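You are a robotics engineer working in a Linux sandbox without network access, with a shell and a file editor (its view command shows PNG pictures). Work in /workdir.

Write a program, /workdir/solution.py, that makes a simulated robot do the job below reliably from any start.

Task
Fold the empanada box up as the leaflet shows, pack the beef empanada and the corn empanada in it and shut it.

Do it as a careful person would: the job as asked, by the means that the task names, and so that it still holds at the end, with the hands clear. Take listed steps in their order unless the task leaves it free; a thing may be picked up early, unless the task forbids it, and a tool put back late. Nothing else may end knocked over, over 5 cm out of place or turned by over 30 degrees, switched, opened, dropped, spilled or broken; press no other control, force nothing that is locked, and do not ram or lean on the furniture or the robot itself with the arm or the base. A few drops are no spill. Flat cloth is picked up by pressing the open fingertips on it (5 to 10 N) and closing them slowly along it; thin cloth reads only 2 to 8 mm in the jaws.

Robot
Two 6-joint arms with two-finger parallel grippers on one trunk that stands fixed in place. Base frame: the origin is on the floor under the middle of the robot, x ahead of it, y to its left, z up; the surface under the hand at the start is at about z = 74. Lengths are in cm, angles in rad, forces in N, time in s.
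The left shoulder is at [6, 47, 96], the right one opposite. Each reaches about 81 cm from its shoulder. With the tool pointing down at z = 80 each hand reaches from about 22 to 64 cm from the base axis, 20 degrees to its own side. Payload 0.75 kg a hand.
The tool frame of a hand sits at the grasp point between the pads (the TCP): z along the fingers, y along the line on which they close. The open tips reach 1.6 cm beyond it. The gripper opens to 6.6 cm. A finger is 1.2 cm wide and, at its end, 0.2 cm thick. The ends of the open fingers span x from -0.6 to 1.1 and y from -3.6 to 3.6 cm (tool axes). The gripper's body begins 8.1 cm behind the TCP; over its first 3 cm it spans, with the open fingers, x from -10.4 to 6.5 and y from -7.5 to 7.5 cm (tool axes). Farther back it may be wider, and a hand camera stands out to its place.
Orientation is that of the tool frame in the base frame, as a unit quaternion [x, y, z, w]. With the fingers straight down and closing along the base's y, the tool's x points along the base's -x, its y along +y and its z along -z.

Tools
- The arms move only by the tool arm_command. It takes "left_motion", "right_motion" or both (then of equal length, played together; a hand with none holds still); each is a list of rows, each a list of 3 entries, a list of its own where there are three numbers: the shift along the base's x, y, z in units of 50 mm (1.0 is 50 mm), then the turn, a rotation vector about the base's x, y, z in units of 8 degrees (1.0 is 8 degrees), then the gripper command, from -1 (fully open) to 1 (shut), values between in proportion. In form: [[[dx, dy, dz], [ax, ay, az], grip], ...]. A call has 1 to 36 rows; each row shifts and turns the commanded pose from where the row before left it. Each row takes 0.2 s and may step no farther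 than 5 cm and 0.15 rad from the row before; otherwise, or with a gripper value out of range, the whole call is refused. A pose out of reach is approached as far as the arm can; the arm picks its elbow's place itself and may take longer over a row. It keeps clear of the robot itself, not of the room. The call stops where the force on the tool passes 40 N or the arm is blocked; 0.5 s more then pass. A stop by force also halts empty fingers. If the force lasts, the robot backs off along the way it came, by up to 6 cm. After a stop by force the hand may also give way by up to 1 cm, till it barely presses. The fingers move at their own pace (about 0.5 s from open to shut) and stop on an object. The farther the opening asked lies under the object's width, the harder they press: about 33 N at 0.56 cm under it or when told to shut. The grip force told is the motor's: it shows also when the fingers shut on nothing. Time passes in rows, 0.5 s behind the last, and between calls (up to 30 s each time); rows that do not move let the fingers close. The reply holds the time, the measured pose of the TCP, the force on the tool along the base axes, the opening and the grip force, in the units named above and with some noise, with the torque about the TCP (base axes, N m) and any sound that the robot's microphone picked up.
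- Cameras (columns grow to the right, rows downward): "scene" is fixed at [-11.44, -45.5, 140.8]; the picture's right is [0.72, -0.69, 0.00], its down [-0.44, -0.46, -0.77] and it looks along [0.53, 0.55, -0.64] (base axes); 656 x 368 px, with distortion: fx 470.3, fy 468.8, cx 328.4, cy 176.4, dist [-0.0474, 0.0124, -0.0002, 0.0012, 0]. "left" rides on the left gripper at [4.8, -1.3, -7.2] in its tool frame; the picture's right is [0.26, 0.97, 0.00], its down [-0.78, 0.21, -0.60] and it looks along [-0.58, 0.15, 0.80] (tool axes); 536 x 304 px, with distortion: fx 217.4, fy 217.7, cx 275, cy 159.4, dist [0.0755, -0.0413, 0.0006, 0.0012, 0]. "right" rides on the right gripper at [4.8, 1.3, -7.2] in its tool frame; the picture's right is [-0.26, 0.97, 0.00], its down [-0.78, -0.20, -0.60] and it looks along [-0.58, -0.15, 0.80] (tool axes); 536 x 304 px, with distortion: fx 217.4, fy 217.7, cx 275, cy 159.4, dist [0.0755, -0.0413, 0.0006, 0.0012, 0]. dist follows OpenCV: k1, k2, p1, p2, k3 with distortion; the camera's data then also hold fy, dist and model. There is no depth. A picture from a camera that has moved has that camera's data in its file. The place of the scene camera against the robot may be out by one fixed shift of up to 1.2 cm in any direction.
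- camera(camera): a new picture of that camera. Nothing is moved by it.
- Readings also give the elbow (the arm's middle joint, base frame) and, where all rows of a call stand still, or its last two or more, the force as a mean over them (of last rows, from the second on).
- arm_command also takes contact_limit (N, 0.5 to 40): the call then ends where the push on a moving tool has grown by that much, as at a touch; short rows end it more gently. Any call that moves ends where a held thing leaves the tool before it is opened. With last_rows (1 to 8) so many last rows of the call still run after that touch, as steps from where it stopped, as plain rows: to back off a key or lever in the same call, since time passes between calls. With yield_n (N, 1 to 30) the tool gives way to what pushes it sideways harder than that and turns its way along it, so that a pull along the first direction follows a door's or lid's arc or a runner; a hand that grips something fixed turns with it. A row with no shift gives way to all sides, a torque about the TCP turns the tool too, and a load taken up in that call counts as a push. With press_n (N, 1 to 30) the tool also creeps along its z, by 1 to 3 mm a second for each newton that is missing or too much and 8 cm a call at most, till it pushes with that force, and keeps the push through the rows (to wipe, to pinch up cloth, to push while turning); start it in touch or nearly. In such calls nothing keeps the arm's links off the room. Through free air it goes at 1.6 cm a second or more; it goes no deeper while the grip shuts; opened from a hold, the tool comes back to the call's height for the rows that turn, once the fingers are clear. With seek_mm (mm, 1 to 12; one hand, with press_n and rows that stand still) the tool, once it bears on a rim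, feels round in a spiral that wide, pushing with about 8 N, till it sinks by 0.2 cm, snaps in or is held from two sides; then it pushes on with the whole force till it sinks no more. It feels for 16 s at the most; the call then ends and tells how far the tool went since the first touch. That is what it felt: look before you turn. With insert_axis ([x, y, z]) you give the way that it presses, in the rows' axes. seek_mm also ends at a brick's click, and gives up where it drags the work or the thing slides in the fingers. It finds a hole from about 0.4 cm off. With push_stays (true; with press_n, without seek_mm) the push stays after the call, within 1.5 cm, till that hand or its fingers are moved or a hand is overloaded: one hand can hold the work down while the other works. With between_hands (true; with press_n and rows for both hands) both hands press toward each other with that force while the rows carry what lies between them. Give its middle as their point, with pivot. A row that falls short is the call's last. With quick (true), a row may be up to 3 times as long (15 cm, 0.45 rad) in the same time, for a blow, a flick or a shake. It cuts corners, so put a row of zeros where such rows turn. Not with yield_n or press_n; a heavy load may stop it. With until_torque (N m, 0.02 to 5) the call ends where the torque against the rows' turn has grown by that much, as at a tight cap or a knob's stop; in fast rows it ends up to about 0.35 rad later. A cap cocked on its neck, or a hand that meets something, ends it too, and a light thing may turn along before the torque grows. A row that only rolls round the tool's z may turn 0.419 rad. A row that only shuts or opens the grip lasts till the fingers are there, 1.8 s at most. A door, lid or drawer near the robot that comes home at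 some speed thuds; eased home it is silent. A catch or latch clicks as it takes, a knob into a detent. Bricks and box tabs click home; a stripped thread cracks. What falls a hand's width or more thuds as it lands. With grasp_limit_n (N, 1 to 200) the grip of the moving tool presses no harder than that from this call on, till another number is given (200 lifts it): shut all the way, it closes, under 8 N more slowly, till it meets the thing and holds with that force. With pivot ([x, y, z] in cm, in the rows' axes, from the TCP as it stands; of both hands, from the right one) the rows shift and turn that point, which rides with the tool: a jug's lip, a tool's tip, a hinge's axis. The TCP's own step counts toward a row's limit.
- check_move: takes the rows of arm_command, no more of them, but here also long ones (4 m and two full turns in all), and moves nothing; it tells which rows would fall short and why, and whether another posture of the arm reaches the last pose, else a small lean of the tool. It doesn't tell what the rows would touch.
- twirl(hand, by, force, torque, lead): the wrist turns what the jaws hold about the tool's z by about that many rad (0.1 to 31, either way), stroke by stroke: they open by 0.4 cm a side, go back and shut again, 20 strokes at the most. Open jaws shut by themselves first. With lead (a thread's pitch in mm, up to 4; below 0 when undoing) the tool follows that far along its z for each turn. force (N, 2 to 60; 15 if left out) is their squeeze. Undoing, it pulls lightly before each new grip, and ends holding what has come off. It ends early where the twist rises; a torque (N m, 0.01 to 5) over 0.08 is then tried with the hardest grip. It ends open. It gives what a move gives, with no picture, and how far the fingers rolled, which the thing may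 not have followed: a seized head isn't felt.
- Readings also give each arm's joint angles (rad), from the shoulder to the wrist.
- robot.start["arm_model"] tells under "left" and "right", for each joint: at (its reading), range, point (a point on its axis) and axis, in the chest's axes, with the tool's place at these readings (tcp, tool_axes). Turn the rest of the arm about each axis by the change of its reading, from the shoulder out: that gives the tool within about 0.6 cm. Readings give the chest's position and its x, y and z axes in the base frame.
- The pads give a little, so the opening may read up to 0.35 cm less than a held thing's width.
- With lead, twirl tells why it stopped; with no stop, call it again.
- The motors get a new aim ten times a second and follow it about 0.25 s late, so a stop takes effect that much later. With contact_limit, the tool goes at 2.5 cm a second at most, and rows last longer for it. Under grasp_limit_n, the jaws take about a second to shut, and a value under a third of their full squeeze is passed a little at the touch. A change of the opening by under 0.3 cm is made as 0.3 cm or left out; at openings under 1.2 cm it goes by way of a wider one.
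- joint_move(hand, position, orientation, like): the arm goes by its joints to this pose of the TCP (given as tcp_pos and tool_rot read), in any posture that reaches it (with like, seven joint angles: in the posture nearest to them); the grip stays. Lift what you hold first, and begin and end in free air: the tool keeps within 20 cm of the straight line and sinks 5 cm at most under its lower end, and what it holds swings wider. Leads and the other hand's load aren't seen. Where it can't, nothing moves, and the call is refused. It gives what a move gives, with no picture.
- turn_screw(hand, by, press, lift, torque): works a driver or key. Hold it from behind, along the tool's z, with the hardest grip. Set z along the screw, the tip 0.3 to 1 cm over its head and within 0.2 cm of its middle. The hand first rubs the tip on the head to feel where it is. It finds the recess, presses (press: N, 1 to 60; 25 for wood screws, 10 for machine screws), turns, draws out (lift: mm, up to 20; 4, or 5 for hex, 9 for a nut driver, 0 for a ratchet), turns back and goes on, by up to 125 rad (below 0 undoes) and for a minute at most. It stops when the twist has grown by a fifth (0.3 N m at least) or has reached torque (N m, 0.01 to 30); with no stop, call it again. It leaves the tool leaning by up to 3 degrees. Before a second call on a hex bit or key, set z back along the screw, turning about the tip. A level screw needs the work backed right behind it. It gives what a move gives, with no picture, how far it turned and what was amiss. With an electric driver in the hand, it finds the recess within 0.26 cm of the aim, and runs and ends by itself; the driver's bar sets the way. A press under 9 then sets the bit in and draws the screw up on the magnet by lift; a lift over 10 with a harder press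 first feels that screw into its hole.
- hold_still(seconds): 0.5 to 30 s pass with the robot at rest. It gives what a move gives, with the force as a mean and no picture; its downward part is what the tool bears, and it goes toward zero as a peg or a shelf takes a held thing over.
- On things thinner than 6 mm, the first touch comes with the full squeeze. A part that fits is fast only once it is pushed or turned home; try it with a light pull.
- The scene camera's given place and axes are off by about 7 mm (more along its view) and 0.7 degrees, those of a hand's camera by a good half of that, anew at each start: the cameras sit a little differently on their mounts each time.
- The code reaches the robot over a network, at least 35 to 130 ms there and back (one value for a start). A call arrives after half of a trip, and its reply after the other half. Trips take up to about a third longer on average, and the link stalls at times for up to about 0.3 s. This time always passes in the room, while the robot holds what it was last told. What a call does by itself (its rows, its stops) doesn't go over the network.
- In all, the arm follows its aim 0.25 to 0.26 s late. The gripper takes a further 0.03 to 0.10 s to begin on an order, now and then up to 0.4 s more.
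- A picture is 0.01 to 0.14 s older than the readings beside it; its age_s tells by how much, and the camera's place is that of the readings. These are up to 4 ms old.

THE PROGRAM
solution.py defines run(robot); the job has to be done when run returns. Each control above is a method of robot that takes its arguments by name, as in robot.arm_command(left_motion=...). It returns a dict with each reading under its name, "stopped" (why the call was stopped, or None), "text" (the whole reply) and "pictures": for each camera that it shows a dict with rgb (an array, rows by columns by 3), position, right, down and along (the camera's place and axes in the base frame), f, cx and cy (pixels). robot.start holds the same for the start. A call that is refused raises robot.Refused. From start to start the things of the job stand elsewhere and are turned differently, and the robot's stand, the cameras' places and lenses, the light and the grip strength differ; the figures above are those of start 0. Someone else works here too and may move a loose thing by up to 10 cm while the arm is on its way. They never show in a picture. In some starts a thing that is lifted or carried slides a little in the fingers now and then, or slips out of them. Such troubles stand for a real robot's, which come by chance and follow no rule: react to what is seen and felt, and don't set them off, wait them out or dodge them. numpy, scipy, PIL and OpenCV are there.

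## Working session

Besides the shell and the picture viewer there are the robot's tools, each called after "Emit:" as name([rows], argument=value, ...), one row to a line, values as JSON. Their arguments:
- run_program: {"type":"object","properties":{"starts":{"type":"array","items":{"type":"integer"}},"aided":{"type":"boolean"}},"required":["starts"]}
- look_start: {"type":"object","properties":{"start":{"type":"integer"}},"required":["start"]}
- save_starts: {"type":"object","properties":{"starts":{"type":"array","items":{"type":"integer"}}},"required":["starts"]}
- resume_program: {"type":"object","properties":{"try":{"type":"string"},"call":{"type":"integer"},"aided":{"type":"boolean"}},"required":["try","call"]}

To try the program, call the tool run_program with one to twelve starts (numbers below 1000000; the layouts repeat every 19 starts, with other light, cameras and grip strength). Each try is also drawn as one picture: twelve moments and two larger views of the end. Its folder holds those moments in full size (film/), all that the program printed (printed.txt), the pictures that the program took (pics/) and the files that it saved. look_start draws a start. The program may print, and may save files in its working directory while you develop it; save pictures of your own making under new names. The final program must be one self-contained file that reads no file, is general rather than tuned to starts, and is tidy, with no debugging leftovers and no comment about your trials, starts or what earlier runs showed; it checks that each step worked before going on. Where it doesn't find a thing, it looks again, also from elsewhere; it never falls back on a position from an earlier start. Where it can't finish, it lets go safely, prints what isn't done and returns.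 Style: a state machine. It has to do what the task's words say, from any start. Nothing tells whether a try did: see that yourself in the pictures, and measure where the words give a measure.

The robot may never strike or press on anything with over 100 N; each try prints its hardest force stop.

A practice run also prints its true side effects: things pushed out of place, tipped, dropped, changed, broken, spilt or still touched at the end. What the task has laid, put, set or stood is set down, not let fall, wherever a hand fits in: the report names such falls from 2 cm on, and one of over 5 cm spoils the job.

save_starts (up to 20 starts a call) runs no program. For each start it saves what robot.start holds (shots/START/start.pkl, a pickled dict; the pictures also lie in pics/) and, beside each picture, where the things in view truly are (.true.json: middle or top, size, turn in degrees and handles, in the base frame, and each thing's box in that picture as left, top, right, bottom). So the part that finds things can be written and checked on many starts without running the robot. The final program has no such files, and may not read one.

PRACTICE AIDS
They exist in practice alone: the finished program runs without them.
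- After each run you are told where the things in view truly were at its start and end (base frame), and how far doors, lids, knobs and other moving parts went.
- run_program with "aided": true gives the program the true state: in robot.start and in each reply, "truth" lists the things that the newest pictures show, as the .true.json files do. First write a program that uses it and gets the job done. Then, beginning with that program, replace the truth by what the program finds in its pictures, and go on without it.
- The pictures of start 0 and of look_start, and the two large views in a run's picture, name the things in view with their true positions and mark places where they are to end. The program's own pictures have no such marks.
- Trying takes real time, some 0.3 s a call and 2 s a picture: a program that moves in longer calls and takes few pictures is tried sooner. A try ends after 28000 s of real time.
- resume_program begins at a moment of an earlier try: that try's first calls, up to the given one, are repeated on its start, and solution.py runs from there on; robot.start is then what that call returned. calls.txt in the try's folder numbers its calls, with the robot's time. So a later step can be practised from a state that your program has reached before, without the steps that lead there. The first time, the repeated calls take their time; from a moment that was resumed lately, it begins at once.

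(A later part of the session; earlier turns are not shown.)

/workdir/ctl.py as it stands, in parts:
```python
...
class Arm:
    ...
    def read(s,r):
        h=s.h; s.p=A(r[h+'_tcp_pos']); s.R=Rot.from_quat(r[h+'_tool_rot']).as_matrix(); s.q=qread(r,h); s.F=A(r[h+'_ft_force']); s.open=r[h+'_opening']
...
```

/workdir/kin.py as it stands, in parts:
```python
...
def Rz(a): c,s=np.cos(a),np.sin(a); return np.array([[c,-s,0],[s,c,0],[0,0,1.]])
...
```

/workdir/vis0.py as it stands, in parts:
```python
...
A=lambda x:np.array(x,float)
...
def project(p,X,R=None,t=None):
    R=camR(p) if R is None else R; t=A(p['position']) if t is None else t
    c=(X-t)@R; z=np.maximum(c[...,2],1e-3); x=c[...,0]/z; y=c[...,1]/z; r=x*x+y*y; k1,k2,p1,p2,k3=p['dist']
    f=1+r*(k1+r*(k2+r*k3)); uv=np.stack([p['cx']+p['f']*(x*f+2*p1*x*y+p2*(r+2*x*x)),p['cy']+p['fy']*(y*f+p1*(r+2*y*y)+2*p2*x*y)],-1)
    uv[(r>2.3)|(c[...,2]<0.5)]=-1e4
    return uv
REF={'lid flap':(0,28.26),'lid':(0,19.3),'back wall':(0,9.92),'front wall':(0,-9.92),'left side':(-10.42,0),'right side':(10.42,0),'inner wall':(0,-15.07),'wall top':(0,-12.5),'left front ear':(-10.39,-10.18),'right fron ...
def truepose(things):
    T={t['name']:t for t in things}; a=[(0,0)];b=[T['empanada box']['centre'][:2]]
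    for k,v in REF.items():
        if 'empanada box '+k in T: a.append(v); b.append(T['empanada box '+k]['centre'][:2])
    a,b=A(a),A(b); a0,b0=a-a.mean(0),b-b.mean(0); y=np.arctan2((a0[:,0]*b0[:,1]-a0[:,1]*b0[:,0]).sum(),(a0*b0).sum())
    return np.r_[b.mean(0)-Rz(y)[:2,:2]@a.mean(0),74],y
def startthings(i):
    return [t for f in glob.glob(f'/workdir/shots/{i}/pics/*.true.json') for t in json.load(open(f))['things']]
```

View /workdir/v/a.png

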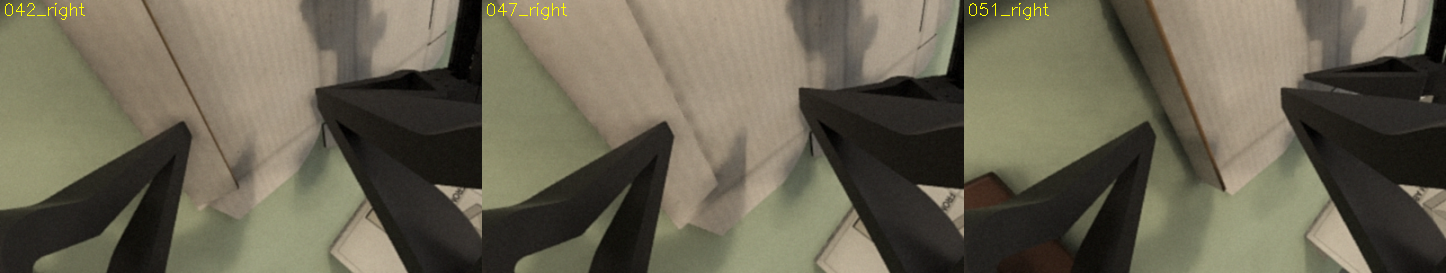

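View /workdir/runs/013_start8/film.png

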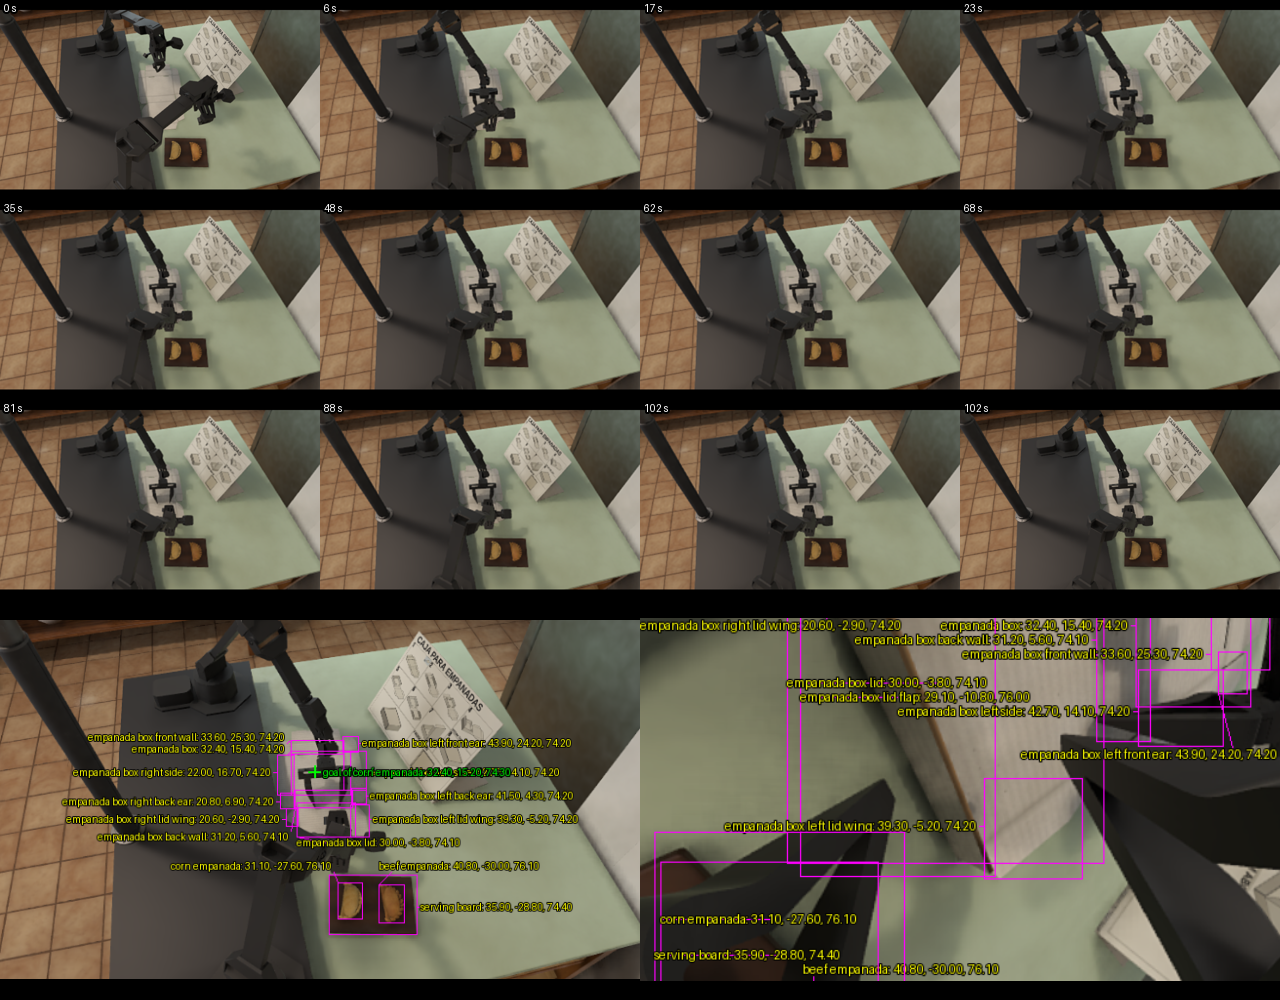

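```bash
cd /workdir && python3 -c "
from vis0 import *
import collections
D=collections.defaultdict(list)
for i in range(19):
    th=startthings(i)
    try: c,y=truepose(th)
    except Exception as e: print(i,e); continue
    for t in {t['name']:t for t in th}.values():
        if t['name'].startswith('empanada box') and 'centre' in t:
            D[t['name']].append(np.r_[Rz(y).T@(A(t['centre'])-c),t['size']])
for k,v in D.items(): print(k[13:].ljust(16),np.round(np.mean(v,0),2),len(v))
t=[t for t in startthings(0) if 'inner' in t['name']][0]; print(t)
"
python3 -c "
import numpy as np,cv2
t=np.load('/workdir/v/templ.npy'); print(t.shape)
t=np.clip((t-t.mean((0,1)))*3.2+128,0,255).astype(np.uint8)
t=np.ascontiguousarray(np.rot90(t))
cv2.imwrite('/workdir/v/a.png',t)
"
```

```text
(1620, 960, 3)Traceback (most recent call last):
  File "<string>", line 11, in <module>
    D[t['name']].append(np.r_[Rz(y).T@(A(t['centre'])-c),t['size']])
                                                         ~^^^^^^^^
KeyError: 'size'
```

View /workdir/v/a.png

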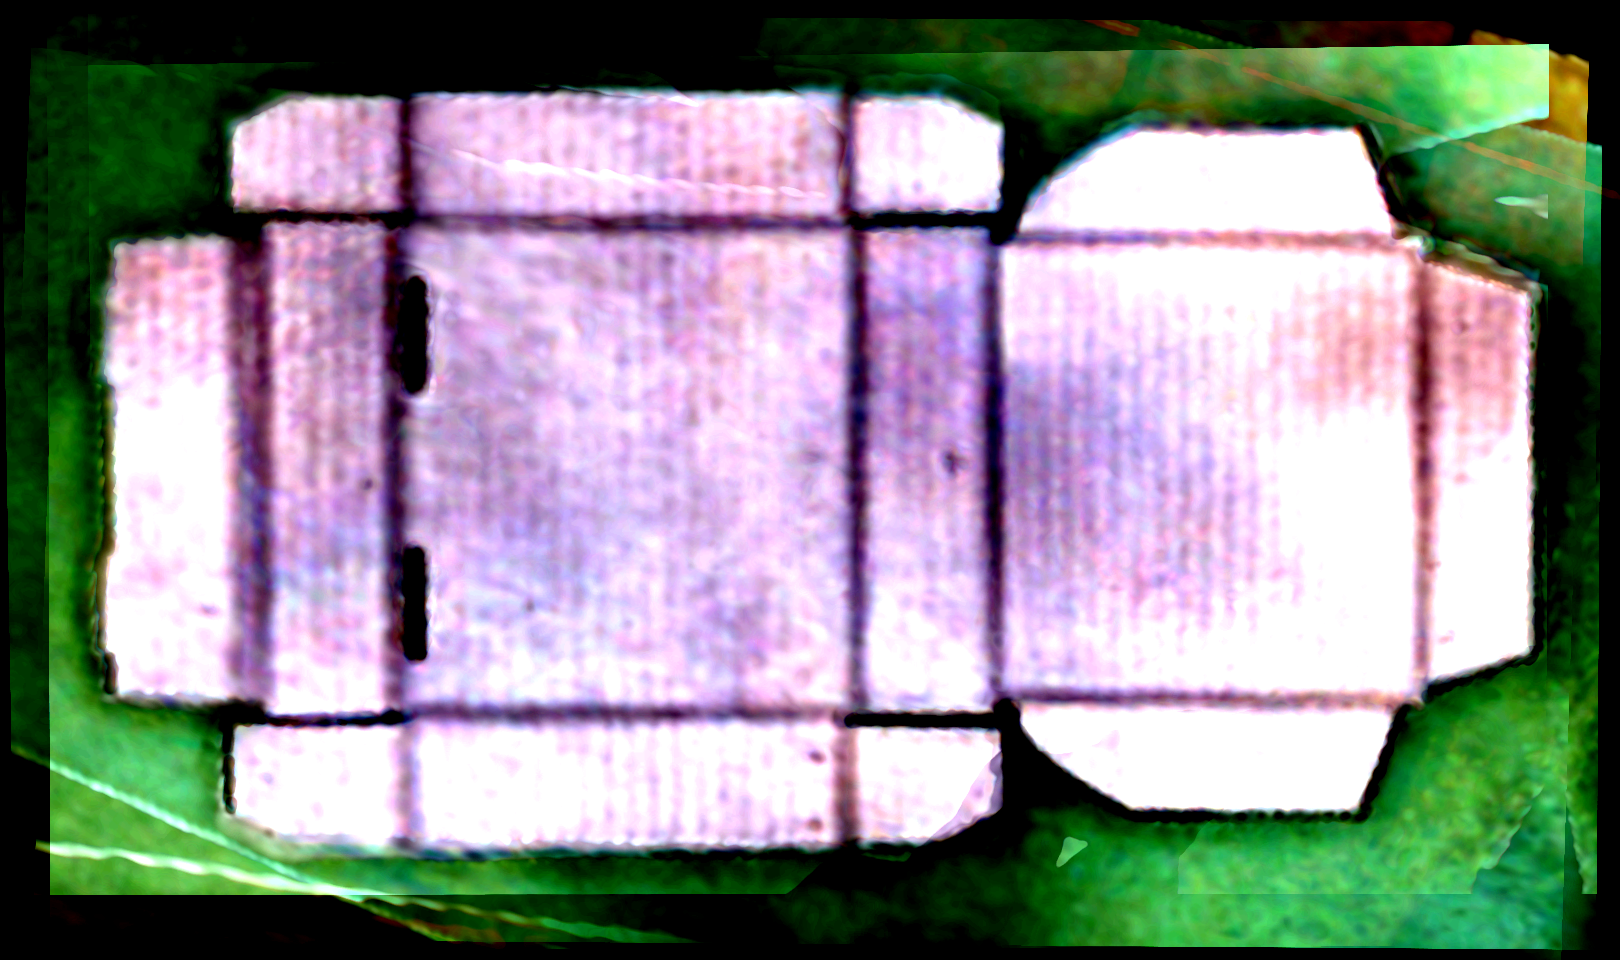

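```bash
cd /workdir && cat > vis.py <<'EOF'
import numpy as np, cv2
from scipy.spatial.transform import Rotation as Rot
from kin import Rx,Ry,Rz
A=lambda *x:np.array(x[0] if len(x)==1 else x,float)
rad=np.radians
UP=A(0,0,1)
def expm(w): return Rot.from_rotvec(w).as_matrix()
def logm(R): return Rot.from_matrix(R).as_rotvec()
HALF=0.15
def mirrored(half): return half+[(-x,y) for x,y in half[::-1]]
# name: parent, a point of the hinge, way from the hinge to the free edge, outline in the flat blank
PANELS={'floor':(None,(0,0),(0,0),mirrored([(8.15,-7.65),(8.15,7.65)])),
 'front':('floor',(0,-7.65),(0,-1),mirrored([(8.15,-12.15),(8.15,-7.65)])),
 'top':('front',(0,-12.15),(0,-1),mirrored([(7.8,-12.85),(7.8,-12.15)])),
 'inner':('top',(0,-12.85),(0,-1),mirrored([(7.6,-17.15),(7.8,-12.85)])),
 'back':('floor',(0,7.65),(0,1),mirrored([(8.15,7.65),(8.15,12.15)])),
 'lid':('back',(0,12.15),(0,1),mirrored([(7.72,12.15),(7.72,26.45)])),
 'flap':('lid',(0,26.45),(0,1),mirrored([(7.25,26.45),(6.1,30.05)]))}
for s,n in((1,'+'),(-1,'-')):
    for name,parent,hinge,out,poly in(
        ('side','floor',(8.15,0),(1,0),[(8.15,-7.32),(12.65,-7.32),(12.65,7.32),(8.15,7.32)]),
        ('fear','side'+n,(10.4,-7.32),(0,-1),[(8.35,-7.32),(8.35,-13.1),(11.4,-13.1),(12.45,-11.3),(12.45,-7.32)]),
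        ('bear','side'+n,(10.4,7.32),(0,1),[(8.35,7.32),(12.45,7.32),(12.45,10.5),(11.4,12.4),(8.35,12.4)]),
        ('wing','lid',(7.72,19.3),(1,0),[(7.72,12.8),(9.2,13.9),(10.3,15.3),(11.12,16.7),(11.12,24.4),(7.72,25.8)])):
        PANELS[name+n]=(parent,(s*hinge[0],hinge[1]),(s*out[0],out[1]),[(s*x,y) for x,y in poly[::s]])
NAMES=list(PANELS); IDX={n:i for i,n in enumerate(NAMES)}; NP=len(NAMES)
TRUTH={'front':'front wall','top':'wall top','inner':'inner wall','back':'back wall','lid':'lid','flap':'lid flap','side+':'right side','side-':'left side','fear+':'right front ear','fear-':'left front ear','bear+':'right back ear','bear-':'left back ear','wing+':'right lid wing','wing-':'left lid wing'}
PARENT=[IDX.get(PANELS[n][0],-1) for n in NAMES]
HINGE=A([[*PANELS[n][1],HALF] for n in NAMES]); OUT=A([[*PANELS[n][2],0] for n in NAMES]); AXIS=np.cross(OUT,UP)
POLY=[A(PANELS[n][3]) for n in NAMES]
CHAIN=np.eye(NP,dtype=bool)
for i in range(1,NP): CHAIN[i]|=CHAIN[PARENT[i]]
def frames(ang):
    "each panel's turn and shift from its flat place, in the box frame"
    R=np.tile(np.eye(3),(NP,1,1)); t=np.zeros((NP,3))
    for i in range(1,NP):
        k=PARENT[i]; R[i]=R[k]@expm(AXIS[i]*ang[i]); t[i]=R[k]@HINGE[i]+t[k]-R[i]@HINGE[i]
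    return R,t
def inside(i,xy,margin=0.):
    P=POLY[i]; e=np.roll(P,-1,0)-P; n=np.c_[e[:,1],-e[:,0]]/np.hypot(*e.T)[:,None]
    return (xy@n.T-(P*n).sum(1)).max(-1)<margin
def samples(step=0.55):
    out=[]
    for i,P in enumerate(POLY):
        for k,(a,b) in enumerate(zip(P,np.roll(P,-1,0))):
            L=np.linalg.norm(b-a); e=(b-a)/L; n=A(e[1],-e[0]); m=max(1,int(L/step))
            for u in(np.arange(m)+.5)/m:
                p=a+(b-a)*u; joint=-1
                if min(u,1-u)*L<0.25 and L>1: continue
                for j in range(NP):
                    if (PARENT[j]==i or PARENT[i]==j) and inside(j,p+0.05*n): joint=max(i,j)
                out.append((i,joint,k,*p,HALF,*e,0,*n,0))
    o=A(out); return o[:,0].astype(int),o[:,1].astype(int),o[:,2].astype(int),o[:,3:6],o[:,6:9],o[:,9:12]
S_PANEL,S_JOINT,S_EDGE,S_POINT,S_ALONG,S_OUT=samples()
def cast(R,t,eye,dirs,skip=None):
    "first panel that each ray meets, and how far along the ray"
    best=np.full(len(dirs),np.inf); who=np.full(len(dirs),-1)
    for i in range(NP):
        o=(eye-t[i])@R[i]; d=dirs@R[i]; s=(HALF-o[2])/np.where(np.abs(d[:,2])<1e-9,1e-9,d[:,2])
        hit=(s>0)&(s<best)&inside(i,o[:2]+s[:,None]*d[:,:2])
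        if skip is not None: hit&=skip!=i
        best[hit]=s[hit]; who[hit]=i
    return who,best
class View:
    def __init__(s,p):
        s.rgb=p['rgb']; u,_,v=np.linalg.svd(np.c_[p['right'],p['down'],p['along']]); s.R=u@v; s.t=A(p['position'])
        s.K=A([[p['f'],0,p['cx']],[0,p.get('fy',p['f']),p['cy']],[0,0,1]]); s.h,s.w=s.rgb.shape[:2]
        s.img=cv2.undistort(s.rgb,s.K,A(p.get('dist',[0]*5))).astype(np.float32)
        g=np.log(cv2.GaussianBlur(s.img,(0,0),0.6)+6)
        s.red=g[...,0]-g[...,1]; s.lum=g.mean(-1); s.blue=g[...,2]-g[...,1]
        s.feat=np.dstack([s.red,s.lum]); s.f=A(s.K[0,0],s.K[1,1]); s.c=s.K[:2,2]
    def project(s,X,R,t):
        c=(X-t)@R; return s.c+s.f*c[...,:2]/np.maximum(c[...,2:],0.3),c[...,2]
    def rays(s,uv,R): return np.c_[(uv-s.c)/s.f,np.ones(len(uv))]@R.T
    def at(s,img,uv):
        m=uv.astype(np.float32).reshape(len(uv),-1,2)
        return cv2.remap(img,m,None,cv2.INTER_LINEAR,borderValue=np.nan if img.ndim==2 else (np.nan,)*4).reshape(uv.shape[:-1]+img.shape[2:])
STEP,RIM,CREASE=0,1,2
def marks(v,Rc,tc,ang):
    "the model's edges that this camera should see"
    R,t=frames(ang); Q=R[S_PANEL]; X=np.einsum('nij,nj->ni',Q,S_POINT)+t[S_PANEL]
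    E=np.einsum('nij,nj->ni',Q,S_ALONG); O=np.einsum('nij,nj->ni',Q,S_OUT); N=Q[:,:,2]
    ray=X-tc; dist=np.linalg.norm(ray,axis=1); ray/=dist[:,None]
    side=np.cross(ray,E); side/=np.linalg.norm(side,axis=1)[:,None]+1e-9; side*=np.sign((side*O).sum(1)+1e-9)[:,None]
    uv,z=v.project(X,Rc,tc); ok=(z>2)&(uv>4).all(1)&(uv<[v.w-5,v.h-5]).all(1)&(np.abs((ray*E).sum(1))<0.97)
    who,far=cast(R,t,tc,ray,S_PANEL); ok&=far>dist-0.35
    px=dist/v.f[0]; rim=X+N*(HALF*np.sign((side*N).sum(1)))[:,None]
    beyond,_=cast(R,t,tc,rim+side*(2.5*px)[:,None]-tc)
    free=S_JOINT<0; facing=-(ray*O).sum(1)
    step=ok&(beyond<0); strip=ok&free&(beyond>=0)&(facing*0.3/px>1.2)&((beyond==S_PANEL)|(far>dist+0.6)|(np.abs(N[:,2])<0.9))
    crease=ok&(S_JOINT==S_PANEL)&(np.abs(ang[S_PANEL])<0.12)&(beyond>=0)&(np.abs((ray*N).sum(1))>0.3)&~np.isin(S_PANEL,[IDX['top'],IDX['inner'],IDX['front']])
    face=X-N*(HALF*np.sign((ray*N).sum(1)))[:,None]
    i=np.r_[np.flatnonzero(step),np.flatnonzero(strip),np.flatnonzero(crease)]
    kind=np.repeat([STEP,RIM,CREASE],[step.sum(),strip.sum(),crease.sum()]); P=np.r_[rim[step],X[strip],face[crease]]
    uv,z=v.project(P,Rc,tc); e=v.project(P+0.02*E[i],Rc,tc)[0]-uv; e/=np.hypot(*e.T)[:,None]+1e-12
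    n=np.c_[-e[:,1],e[:,0]]; n*=np.sign((n*(v.project(P+0.02*side[i],Rc,tc)[0]-uv)).sum(1)+1e-12)[:,None]
    c=(P-tc)@Rc; g=n*v.f/c[:,2:]; G=np.c_[g,-(g*c[:,:2]).sum(1)/c[:,2]]@Rc.T
    piv=np.einsum('nij,nj->ni',R,HINGE)+t; ax=np.einsum('nij,nj->ni',R,AXIS)
    Ja=np.einsum('nk,njk->nj',G,np.cross(ax[None],P[:,None]-piv[None]))*CHAIN[S_PANEL[i]]
    return dict(i=i,kind=kind,P=P,uv=uv,e=e,n=n,z=z,J=np.c_[-G,-np.cross(P-tc,G),Ja])
def responses(v,m,reach):
    "how well each kind of edge shows at each offset along its normal"
    pad=6; k=np.arange(-reach-pad,reach+pad+1)
    uv=m['uv'][:,None,None]+k[None,:,None,None]*m['n'][:,None,None]+A(-2,0,2)[None,None,:,None]*m['e'][:,None,None]
    f=v.at(v.feat,uv); dark=~(f[...,1].min(2)>v.dark); f=np.nan_to_num(f.mean(2)); red,lum=f[...,0],f[...,1]
    w=lambda a,o:a[:,pad+o:a.shape[1]-pad+o]
    shade=w(dark,-3)|w(dark,3)|w(dark,-5)|w(dark,5)
    green=np.clip((v.split-(w(red,3)+w(red,4))/2)/0.03+0.5,0,1); card=lambda a:np.clip((a-v.split)/0.03+0.5,0,1)
    step=((w(red,-1)-w(red,1))*0.6+(w(red,-2)-w(red,2))*0.4)/0.06*green*card((w(red,-2)+w(red,-3))/2)
    rim=(w(red,0)+(w(red,1)+w(red,-1))/2-2*np.maximum(w(red,4),w(red,-4)))/0.12
    crease=(np.minimum(w(lum,4)+w(lum,5),w(lum,-4)+w(lum,-5))-w(lum,0)-(w(lum,1)+w(lum,-1))/2)/0.06*card(w(red,0))
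    return np.choose(m['kind'][:,None],[step,rim,crease])*~shade
def search(v,m,reach,spread):
    r=responses(v,m,reach+1); k=np.arange(-reach,reach+1); mid=r[:,1:-1]
    peak=(mid>=r[:,:-2])&(mid>r[:,2:])&(mid>0.6)
    score=np.where(peak,np.minimum(mid,1.5)*np.exp(-0.5*(k/spread[:,None])**2)+0.01*mid,0); j=score.argmax(1); n=np.arange(len(j))
    a,b,c=r[n,j],r[n,j+1],r[n,j+2]
    return k[j]+0.5*(a-c)/np.minimum(a-2*b+c,-1e-6),np.where(score[n,j]>0,np.clip(b,0,1.5)/1.5,0)
def fit(v,Rc,tc,ang,cov,rounds=(24,16,10,6,4,3,3)):
    "camera pose in the box frame and hinge angles, from a guess with this covariance"
    x=np.zeros(6+NP); W=np.linalg.inv(cov); C=cov
    for reach in rounds:
        R,t,a=expm(x[3:6])@Rc,tc+x[:3],ang+x[6:]; m=marks(v,R,t,a); J=m['J']
        if len(J)<8: return None
        d,w=search(v,m,reach,np.full(len(J),reach*0.6)); w=w*A(1,0.7,0.3)[m['kind']]; dx=np.zeros_like(x); sc=max(0.7,reach/5)
        for it in range(5):
            u=w/(1+((d-J@dx)/(sc*(2 if it==0 else 1)))**2)/(2.5*sc)**2; H=J.T@(J*u[:,None]); dx=np.linalg.solve(H+W,J.T@(u*d)-W@x)
        x+=dx
    m['d'],m['w']=d-J@dx,w
    return dict(R=expm(x[3:6])@Rc,t=tc+x[:3],ang=ang+x[6:],x=x,H=H,C=np.linalg.inv(H+W),m=m)
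def draw(v,m,sc=2):
    im=cv2.resize(v.img[...,::-1].astype(np.uint8),None,fx=sc,fy=sc,interpolation=cv2.INTER_CUBIC)
    for uv,k,w,d in zip(m['uv'],m['kind'],m.get('w',np.ones(len(m['uv']))),m.get('d',np.zeros(len(m['uv'])))):
        col=[(0,255,0),(255,255,0),(255,0,255)][k] if w>0 and abs(d)<1.5 else (0,0,255)
        cv2.circle(im,tuple(np.round((uv+0.5)*sc-0.5).astype(int).tolist()),1,col,-1)
    return im
def sheet(ims,cols,path='/workdir/v/a.png'):
    h,w=ims[0].shape[:2]; ims=[cv2.resize(i,(w,h)) for i in ims]
    while len(ims)%cols: ims.append(np.zeros_like(ims[0]))
    cv2.imwrite(path,np.vstack([np.hstack(ims[i:i+cols]) for i in range(0,len(ims),cols)]))
EOF
cat > t2.py <<'EOF'
from vis import *
import vis0,pickle
# colour statistics of table and card in all start pictures
for i in range(19):
    st=pickle.load(open(f'shots/{i}/start.pkl','rb')); c,y=vis0.truepose(vis0.startthings(i)); B=Rz(y); o=f'{i:2d}'
    for cam,p in st['pictures'].items():
        v=View(p); uu=np.stack(np.meshgrid(np.arange(0,v.w,3),np.arange(0,v.h,3)),-1).reshape(-1,2); d=v.rays(uu,B.T@v.R); e=B.T@(v.t-c)
        who,_=cast(*frames(np.zeros(NP)),e,d); X=e+d*(-e[2]/d[:,2])[:,None]; near=(d[:,2]<0)&(np.abs(X[:,0])<18)&(np.abs(X[:,1]-6)<28)&(who<0)
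        r=v.red[uu[:,1],uu[:,0]]; l=v.lum[uu[:,1],uu[:,0]]; b=l>4.35
        f=lambda m:(f'{np.median(r[m]):5.2f}/{np.median(l[m]):.1f}' if m.sum()>40 else '    -    ')
        o+=f' |{cam[0]} card {f((who>=0)&b)} tab {f(near&b)} fing {np.median(v.lum[200:230,60:130]):.1f}'
    print(o)
EOF
python3 t2.py
```

```text
 0 |s card  0.02/4.9 tab -0.08/4.8 fing 3.9 |r card  0.01/5.0 tab -0.08/4.9 fing 3.8 |l card  0.03/4.9 tab -0.07/4.7 fing 3.2
 1 |s card  0.03/4.8 tab -0.05/4.7 fing 3.7 |r card  0.02/5.1 tab -0.07/5.0 fing 3.9 |l card -0.01/4.9 tab -0.10/4.9 fing 3.0
 2 |s card  0.09/5.0 tab -0.01/4.9 fing 3.8 |r card  0.06/5.0 tab -0.04/4.9 fing 4.0 |l card  0.09/4.9 tab -0.01/4.7 fing 3.3
 3 |s card -0.04/5.1 tab -0.13/5.0 fing 5.2 |r card  0.04/5.1 tab -0.04/5.0 fing 3.7 |l card  0.01/5.2 tab -0.08/5.1 fing 3.5
 4 |s card  0.07/4.9 tab -0.01/4.7 fing 4.0 |r card  0.06/4.7 tab -0.03/4.7 fing 4.1 |l card  0.02/4.9 tab -0.08/4.8 fing 3.0
 5 |s card  0.08/4.8 tab -0.02/4.6 fing 5.0 |r card  0.15/4.8 tab  0.06/4.7 fing 3.4 |l card  0.07/5.0 tab -0.02/4.9 fing 2.9
 6 |s card  0.06/5.1 tab -0.03/4.9 fing 3.8 |r card  0.06/5.0 tab -0.01/4.8 fing 3.6 |l card  0.01/5.0 tab -0.09/4.9 fing 2.9
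 7 |s card  0.04/4.9 tab -0.09/4.9 fing 5.0 |r card  0.04/5.0 tab -0.05/5.0 fing 3.8 |l card  0.07/4.9 tab -0.04/4.9 fing 3.1
 8 |s card  0.07/5.1 tab -0.01/5.0 fing 4.8 |r card  0.03/4.9 tab -0.01/5.0 fing 3.8 |l card  0.06/5.1 tab -0.04/5.0 fing 3.6
 9 |s card  0.00/4.9 tab -0.08/4.8 fing 3.8 |r card  0.01/5.1 tab -0.07/5.0 fing 3.8 |l card -0.00/5.1 tab -0.10/5.0 fing 3.3
10 |s card  0.01/4.8 tab -0.09/4.6 fing 5.2 |r card     -     tab     -     fing 3.9 |l card  0.03/5.0 tab -0.07/4.8 fing 3.2
11 |s card  0.10/4.8 tab -0.02/4.8 fing 4.4 |r card  0.04/4.9 tab -0.04/4.8 fing 3.7 |l card  0.03/5.0 tab -0.07/5.0 fing 3.5
12 |s card  0.08/5.1 tab -0.02/5.0 fing 4.2 |r card  0.08/5.0 tab -0.00/5.0 fing 3.7 |l card  0.10/5.0 tab  0.01/4.9 fing 3.4
13 |s card  0.09/4.8 tab -0.03/4.8 fing 5.6 |r card  0.10/5.0 tab  0.01/4.8 fing 3.9 |l card  0.11/4.9 tab  0.00/4.8 fing 3.0
14 |s card  0.07/5.2 tab -0.03/5.1 fing 5.3 |r card  0.03/5.1 tab -0.06/4.9 fing 3.7 |l card  0.02/5.1 tab -0.08/4.9 fing 3.2
15 |s card  0.04/5.1 tab -0.04/5.1 fing 5.4 |r card  0.09/5.1 tab  0.01/5.0 fing 4.3 |l card  0.03/4.8 tab -0.05/4.8 fing 3.0
16 |s card  0.02/5.1 tab -0.06/5.1 fing 4.0 |r card     -     tab -0.07/5.2 fing 4.3 |l card -0.00/5.0 tab -0.09/5.0 fing 3.2
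17 |s card  0.01/4.8 tab -0.07/4.8 fing 3.9 |r card  0.03/4.9 tab -0.04/4.8 fing 4.0 |l card  0.04/4.8 tab -0.07/4.8 fing 3.8
18 |s card  0.02/5.1 tab -0.08/5.1 fing 4.1 |r card  0.03/4.9 tab -0.06/4.9 fing 3.6 |l card  0.01/5.1 tab -0.09/5.0 fing 3.4
```

```bash
cd /workdir && cat > t2.py <<'EOF'
from vis import *
import vis0,pickle
rows=[]
for i in range(19):
    st=pickle.load(open(f'shots/{i}/start.pkl','rb')); c,y=vis0.truepose(vis0.startthings(i)); B=Rz(y); o=f'{i:2d}'
    for cam,p in st['pictures'].items():
        v=View(p); uu=np.stack(np.meshgrid(np.arange(0,v.w,2),np.arange(0,v.h,2)),-1).reshape(-1,2); d=v.rays(uu,B.T@v.R); e=B.T@(v.t-c)
        X=e+d*(-e[2]/d[:,2])[:,None]; ok=d[:,2]<0
        card=ok&(np.abs(X[:,0])<7)&(X[:,1]>-13)&(X[:,1]<26); tab=ok&(np.abs(X[:,0])>15)&(np.abs(X[:,0])<22)&(np.abs(X[:,1]-6)<28)
        F=np.c_[v.red[uu[:,1],uu[:,0]],v.blue[uu[:,1],uu[:,0]]]; b=v.lum[uu[:,1],uu[:,0]]>4.5
        if (card&b).sum()<200 or (tab&b).sum()<200: continue
        g=-(F[:,0]+F[:,1])/2; tab&=g>np.percentile(g[tab&b],40)
        a,t=np.median(F[card&b],0),np.median(F[tab&b],0); mad=lambda x:1.48*np.median(np.abs(x-np.median(x)))
        rows.append([*a,*t,mad(F[card&b,0]),mad(F[card&b,1]),mad(g[card&b]),mad(F[tab&b,0]),mad(F[tab&b,1])])
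r=A(rows); np.set_printoptions(precision=3,suppress=True); print(r.mean(0),r.std(0),len(r)); print('diff',(r[:,:2]-r[:,2:4]).mean(0),(r[:,:2]-r[:,2:4]).std(0))
for w in (0,0.2,0.3,0.4,0.5):
    c=r[:,0]*(1-w)+r[:,1]*w; t=r[:,2]*(1-w)+r[:,3]*w; print(w,c.mean().round(3),c.std().round(3),c.min().round(3),t.mean().round(3),t.std().round(3),t.max().round(3))
EOF
python3 t2.py
```

```text
[ 0.046 -0.106 -0.06  -0.189  0.01   0.011  0.004  0.011  0.012] [0.038 0.044 0.037 0.044 0.005 0.006 0.001 0.006 0.007] 51
diff [0.106 0.083] [0.019 0.023]
0 0.046 0.038 -0.036 -0.06 0.037 0.048
0.2 0.015 0.024 -0.039 -0.086 0.023 -0.021
0.3 0.0 0.018 -0.04 -0.099 0.018 -0.055
0.4 -0.015 0.014 -0.044 -0.112 0.014 -0.086
0.5 -0.03 0.014 -0.06 -0.125 0.014 -0.094
```

```bash
cd /workdir && python3 - <<'EOF'
s=open('vis.py').read()
s=s.replace("""        s.red=g[...,0]-g[...,1]; s.lum=g.mean(-1); s.blue=g[...,2]-g[...,1]
        s.feat=np.dstack([s.red,s.lum]); s.f=A(s.K[0,0],s.K[1,1]); s.c=s.K[:2,2]""",
"""        s.pink=g@np.float32([0.6,-1,0.4]); s.lum=g.mean(-1); s.brown=g[...,0]-g[...,2]
        s.feat=np.dstack([s.pink,s.lum,s.brown]); s.f=A(s.K[0,0],s.K[1,1]); s.c=s.K[:2,2]
        s.dark=min(4.3,np.percentile(s.lum,75)-0.8); s.split=-0.062
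        p=s.pink[(s.lum>s.dark+0.3)&(s.brown<0.45)]
        for _ in range(3):
            lo,hi=p[(p<s.split)&(p>s.split-0.1)],p[(p>s.split)&(p<s.split+0.1)]
            if min(len(lo),len(hi))>1500: s.split=np.clip((np.median(lo)+np.median(hi))/2,-0.095,-0.03)""")
s=s.replace("red,lum=f[...,0],f[...,1]","red,lum,brown=f[...,0],f[...,1],f[...,2]")
s=s.replace("rim=(w(red,0)+(w(red,1)+w(red,-1))/2-2*np.maximum(w(red,4),w(red,-4)))/0.12","rim=(w(brown,0)+(w(brown,1)+w(brown,-1))/2-2*np.maximum(w(brown,4),w(brown,-4)))/0.12")
s=s.replace("/0.06*green*card","/0.05*green*card")
open('vis.py','w').write(s)
EOF
cat > t3.py <<'EOF'
from vis import *
import vis0,pickle,time,sys
np.set_printoptions(precision=2,suppress=True,linewidth=160)
out=[];ims=[]
for run in ('006_start7','006_start15'):
    rec=pickle.load(open(f'runs/{run}/rec.pkl','rb')); c,y=vis0.truepose(vis0.startthings(int(run.split('start')[1]))); B=Rz(y)
    for e in rec:
        v=View(e['pic']); t0=time.time()
        cov=np.diag(np.r_[[1.0]*3,[0.05]*3,[1e-3]*NP]**2)
        f=fit(v,B.T@v.R,B.T@(v.t-c),np.zeros(NP),cov)
        m=f['m']; good=(m['w']>0)&(np.abs(m['d'])<1.5)
        print(run,e['n'],e['cam'][0],'dt',B@f['x'][:3],'dw',np.degrees(B@f['x'][3:6]),'n',good.sum(),len(good),'rms %.2f'%np.sqrt(np.mean(m['d'][good]**2)),'sd',np.sqrt(np.diag(f['C']))[:3],np.degrees(np.sqrt(np.diag(f['C']))[3:6]),'%.2fs'%(time.time()-t0))
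        out.append(dict(run=run,e=e,f=f,c=c,B=B)); ims.append(draw(v,m,1))
pickle.dump(out,open('v/fits.pkl','wb'))
sheet(ims[6:18],3)
EOF
python3 t3.py
```

```text
006_start7 4 l dt [ 0.    0.05 -0.13] dw [-0.91  0.53 -2.83] n 166 260 rms 0.57 sd [0.26 0.17 0.12] [0.38 0.46 0.28] 0.06s
006_start7 5 r dt [ 0.26  0.07 -0.03] dw [-2.63 -2.55  1.11] n 140 333 rms 0.52 sd [0.21 0.12 0.17] [0.26 0.42 0.25] 0.06s
006_start7 37 l dt [ 0.75  0.22 -0.08] dw [-1.14 -1.36 -2.02] n 118 154 rms 0.66 sd [0.43 0.25 0.26] [0.59 1.22 0.26] 0.05s
006_start7 38 r dt [-0.34  0.16 -0.48] dw [-2.83  0.45  1.81] n 98 127 rms 0.58 sd [0.47 0.26 0.62] [0.75 1.46 0.51] 0.05s
006_start7 70 l dt [ 0.25 -0.06  0.05] dw [-2.06  1.86 -2.71] n 146 276 rms 0.65 sd [0.37 0.35 0.14] [0.66 0.76 0.36] 0.06s
006_start7 71 r dt [ 0.06 -0.37 -0.24] dw [-1.89  0.12 -0.67] n 10 25 rms 0.69 sd [1.   0.88 0.95] [1.67 2.48 1.74] 0.04s
006_start7 102 l dt [-0.35 -0.2  -0.18] dw [-1.18  1.03 -3.39] n 175 256 rms 0.64 sd [0.51 0.41 0.17] [0.63 0.77 0.3 ] 0.06s
006_start7 103 s dt [-0.3   1.6  -0.48] dw [ 0.24  0.04 -0.13] n 381 457 rms 0.52 sd [0.68 0.3  0.65] [0.27 0.43 0.19] 0.07s
006_start7 105 l dt [ 0.17 -0.01 -0.19] dw [-0.74  0.56 -3.18] n 179 238 rms 0.56 sd [0.4  0.17 0.19] [0.24 0.82 0.22] 0.05s
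006_start7 107 l dt [ 0.31  0.13 -0.55] dw [-2.39  1.89 -3.76] n 239 313 rms 0.52 sd [0.43 0.17 0.12] [0.32 0.74 0.2 ] 0.06s
006_start7 109 l dt [ 0.58 -0.06  0.19] dw [-1.06 -0.36 -2.42] n 140 190 rms 0.65 sd [0.58 0.22 0.17] [0.42 1.35 0.2 ] 0.05s
006_start7 110 s dt [-0.16  1.54 -0.51] dw [ 0.24  0.18 -0.09] n 312 457 rms 0.53 sd [0.74 0.36 0.72] [0.31 0.47 0.23] 0.07s
006_start7 112 l dt [-0.09 -0.13 -0.15] dw [ 0.01 -0.35 -2.29] n 137 184 rms 0.70 sd [0.34 0.28 0.14] [0.43 0.58 0.48] 0.06s
006_start7 114 l dt [ 0.32 -0.03 -0.44] dw [-1.17  0.71 -3.78] n 267 341 rms 0.54 sd [0.3  0.17 0.12] [0.26 0.52 0.17] 0.06s
006_start7 116 l dt [ 0.15 -0.   -0.05] dw [-2.22  1.24 -2.95] n 129 224 rms 0.56 sd [0.59 0.24 0.14] [0.43 1.19 0.28] 0.06s
006_start7 117 s dt [-0.07  1.33 -0.41] dw [ 0.37  0.22 -0.11] n 297 457 rms 0.54 sd [0.75 0.43 0.74] [0.35 0.47 0.22] 0.07s
006_start7 119 l dt [-0.26  0.18 -0.47] dw [-1.99 -0.23 -2.48] n 224 422 rms 0.60 sd [0.2 0.1 0.1] [0.2  0.41 0.18] 0.07s
006_start7 122 r dt [ 0.22  0.34 -0.37] dw [-2.14 -3.04 -1.52] n 200 338 rms 0.57 sd [0.37 0.27 0.2 ] [0.42 0.59 0.21] 0.07s
006_start7 124 r dt [ 0.04  0.69 -0.29] dw [-3.09 -2.13 -0.85] n 121 145 rms 0.52 sd [0.42 0.33 0.22] [0.51 0.9  0.3 ] 0.06s
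006_start7 126 r dt [0.09 0.72 0.12] dw [-2.29 -3.32 -1.29] n 325 416 rms 0.55 sd [0.29 0.15 0.1 ] [0.21 0.49 0.17] 0.07s
006_start7 128 r dt [-0.12  0.45 -0.4 ] dw [-3.02 -0.86  0.42] n 109 140 rms 0.50 sd [0.43 0.27 0.19] [0.55 0.97 0.3 ] 0.05s
006_start7 130 r dt [ 0.09  0.24 -0.21] dw [-1.74 -2.86  0.26] n 238 383 rms 0.64 sd [0.2 0.2 0.1] [0.27 0.39 0.27] 0.07s
006_start7 132 r dt [ 0.52  0.18 -0.87] dw [-1.79 -1.92  0.54] n 185 216 rms 0.65 sd [0.48 0.24 0.34] [0.55 0.58 0.54] 0.06s
006_start15 4 l dt [0.41 0.39 0.58] dw [-2.29  4.51  4.35] n 143 273 rms 0.58 sd [0.24 0.21 0.13] [0.37 0.43 0.3 ] 0.06s
006_start15 5 r dt [ 0.1   0.3  -0.54] dw [-2.89 -3.26  2.9 ] n 174 462 rms 0.62 sd [0.19 0.08 0.13] [0.21 0.35 0.2 ] 0.08s
006_start15 37 l dt [1.06 0.76 0.81] dw [-4.37  2.26  2.51] n 92 184 rms 0.54 sd [0.52 0.3  0.34] [0.69 1.26 0.43] 0.05s
006_start15 38 r dt [-0.38  0.56 -0.36] dw [-3.65 -0.61  2.9 ] n 113 177 rms 0.68 sd [0.45 0.12 0.51] [0.5  1.46 0.29] 0.06s
006_start15 70 l dt [ 0.96  0.16 -0.11] dw [-1.28  3.97  3.75] n 143 327 rms 0.62 sd [0.27 0.37 0.33] [0.77 0.66 0.36] 0.06s
006_start15 71 r dt [-0.07 -0.17 -0.18] dw [-1.03  0.83 -0.42] n 7 10 rms 0.71 sd [0.89 0.92 0.93] [1.63 1.91 2.03] 0.04s
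006_start15 102 l dt [0.47 0.7  0.71] dw [-2.57  4.91  2.06] n 216 308 rms 0.69 sd [0.41 0.21 0.11] [0.29 0.63 0.18] 0.05s
006_start15 103 s dt [ 0.23  0.71 -0.24] dw [ 0.38  0.4  -0.71] n 423 459 rms 0.51 sd [0.58 0.35 0.7 ] [0.26 0.37 0.21] 0.07s
006_start15 105 l dt [1.14 0.73 0.75] dw [-1.72  4.93  3.17] n 186 339 rms 0.63 sd [0.34 0.16 0.13] [0.3  0.66 0.19] 0.06s
006_start15 107 l dt [0.24 0.51 0.29] dw [-2.83  5.34  2.7 ] n 217 316 rms 0.66 sd [0.46 0.19 0.12] [0.35 0.74 0.23] 0.06s
006_start15 109 l dt [0.94 0.27 0.89] dw [-3.58  3.16  3.21] n 122 246 rms 0.58 sd [0.48 0.28 0.13] [0.58 1.   0.28] 0.05s
006_start15 110 s dt [ 0.25  0.69 -0.22] dw [ 0.4   0.4  -0.73] n 380 459 rms 0.55 sd [0.66 0.36 0.71] [0.27 0.39 0.23] 0.10s
006_start15 112 l dt [0.77 0.46 0.6 ] dw [-1.86  4.87  3.83] n 135 206 rms 0.74 sd [0.3  0.29 0.15] [0.46 0.54 0.41] 0.05s
006_start15 114 l dt [ 0.38  0.75 -0.14] dw [-2.98  5.88  2.88] n 220 298 rms 0.66 sd [0.47 0.21 0.16] [0.4  0.76 0.25] 0.05s
006_start15 116 l dt [0.64 0.18 0.69] dw [-3.61  3.76  3.49] n 147 274 rms 0.77 sd [0.43 0.25 0.18] [0.43 0.85 0.25] 0.05s
006_start15 117 s dt [ 0.38  0.6  -0.16] dw [ 0.44  0.5  -0.72] n 339 459 rms 0.53 sd [0.7  0.37 0.72] [0.28 0.41 0.24] 0.07s
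006_start15 119 l dt [ 0.12  0.33 -0.44] dw [-4.32  4.85  4.46] n 240 392 rms 0.67 sd [0.21 0.11 0.09] [0.16 0.43 0.16] 0.06s
```

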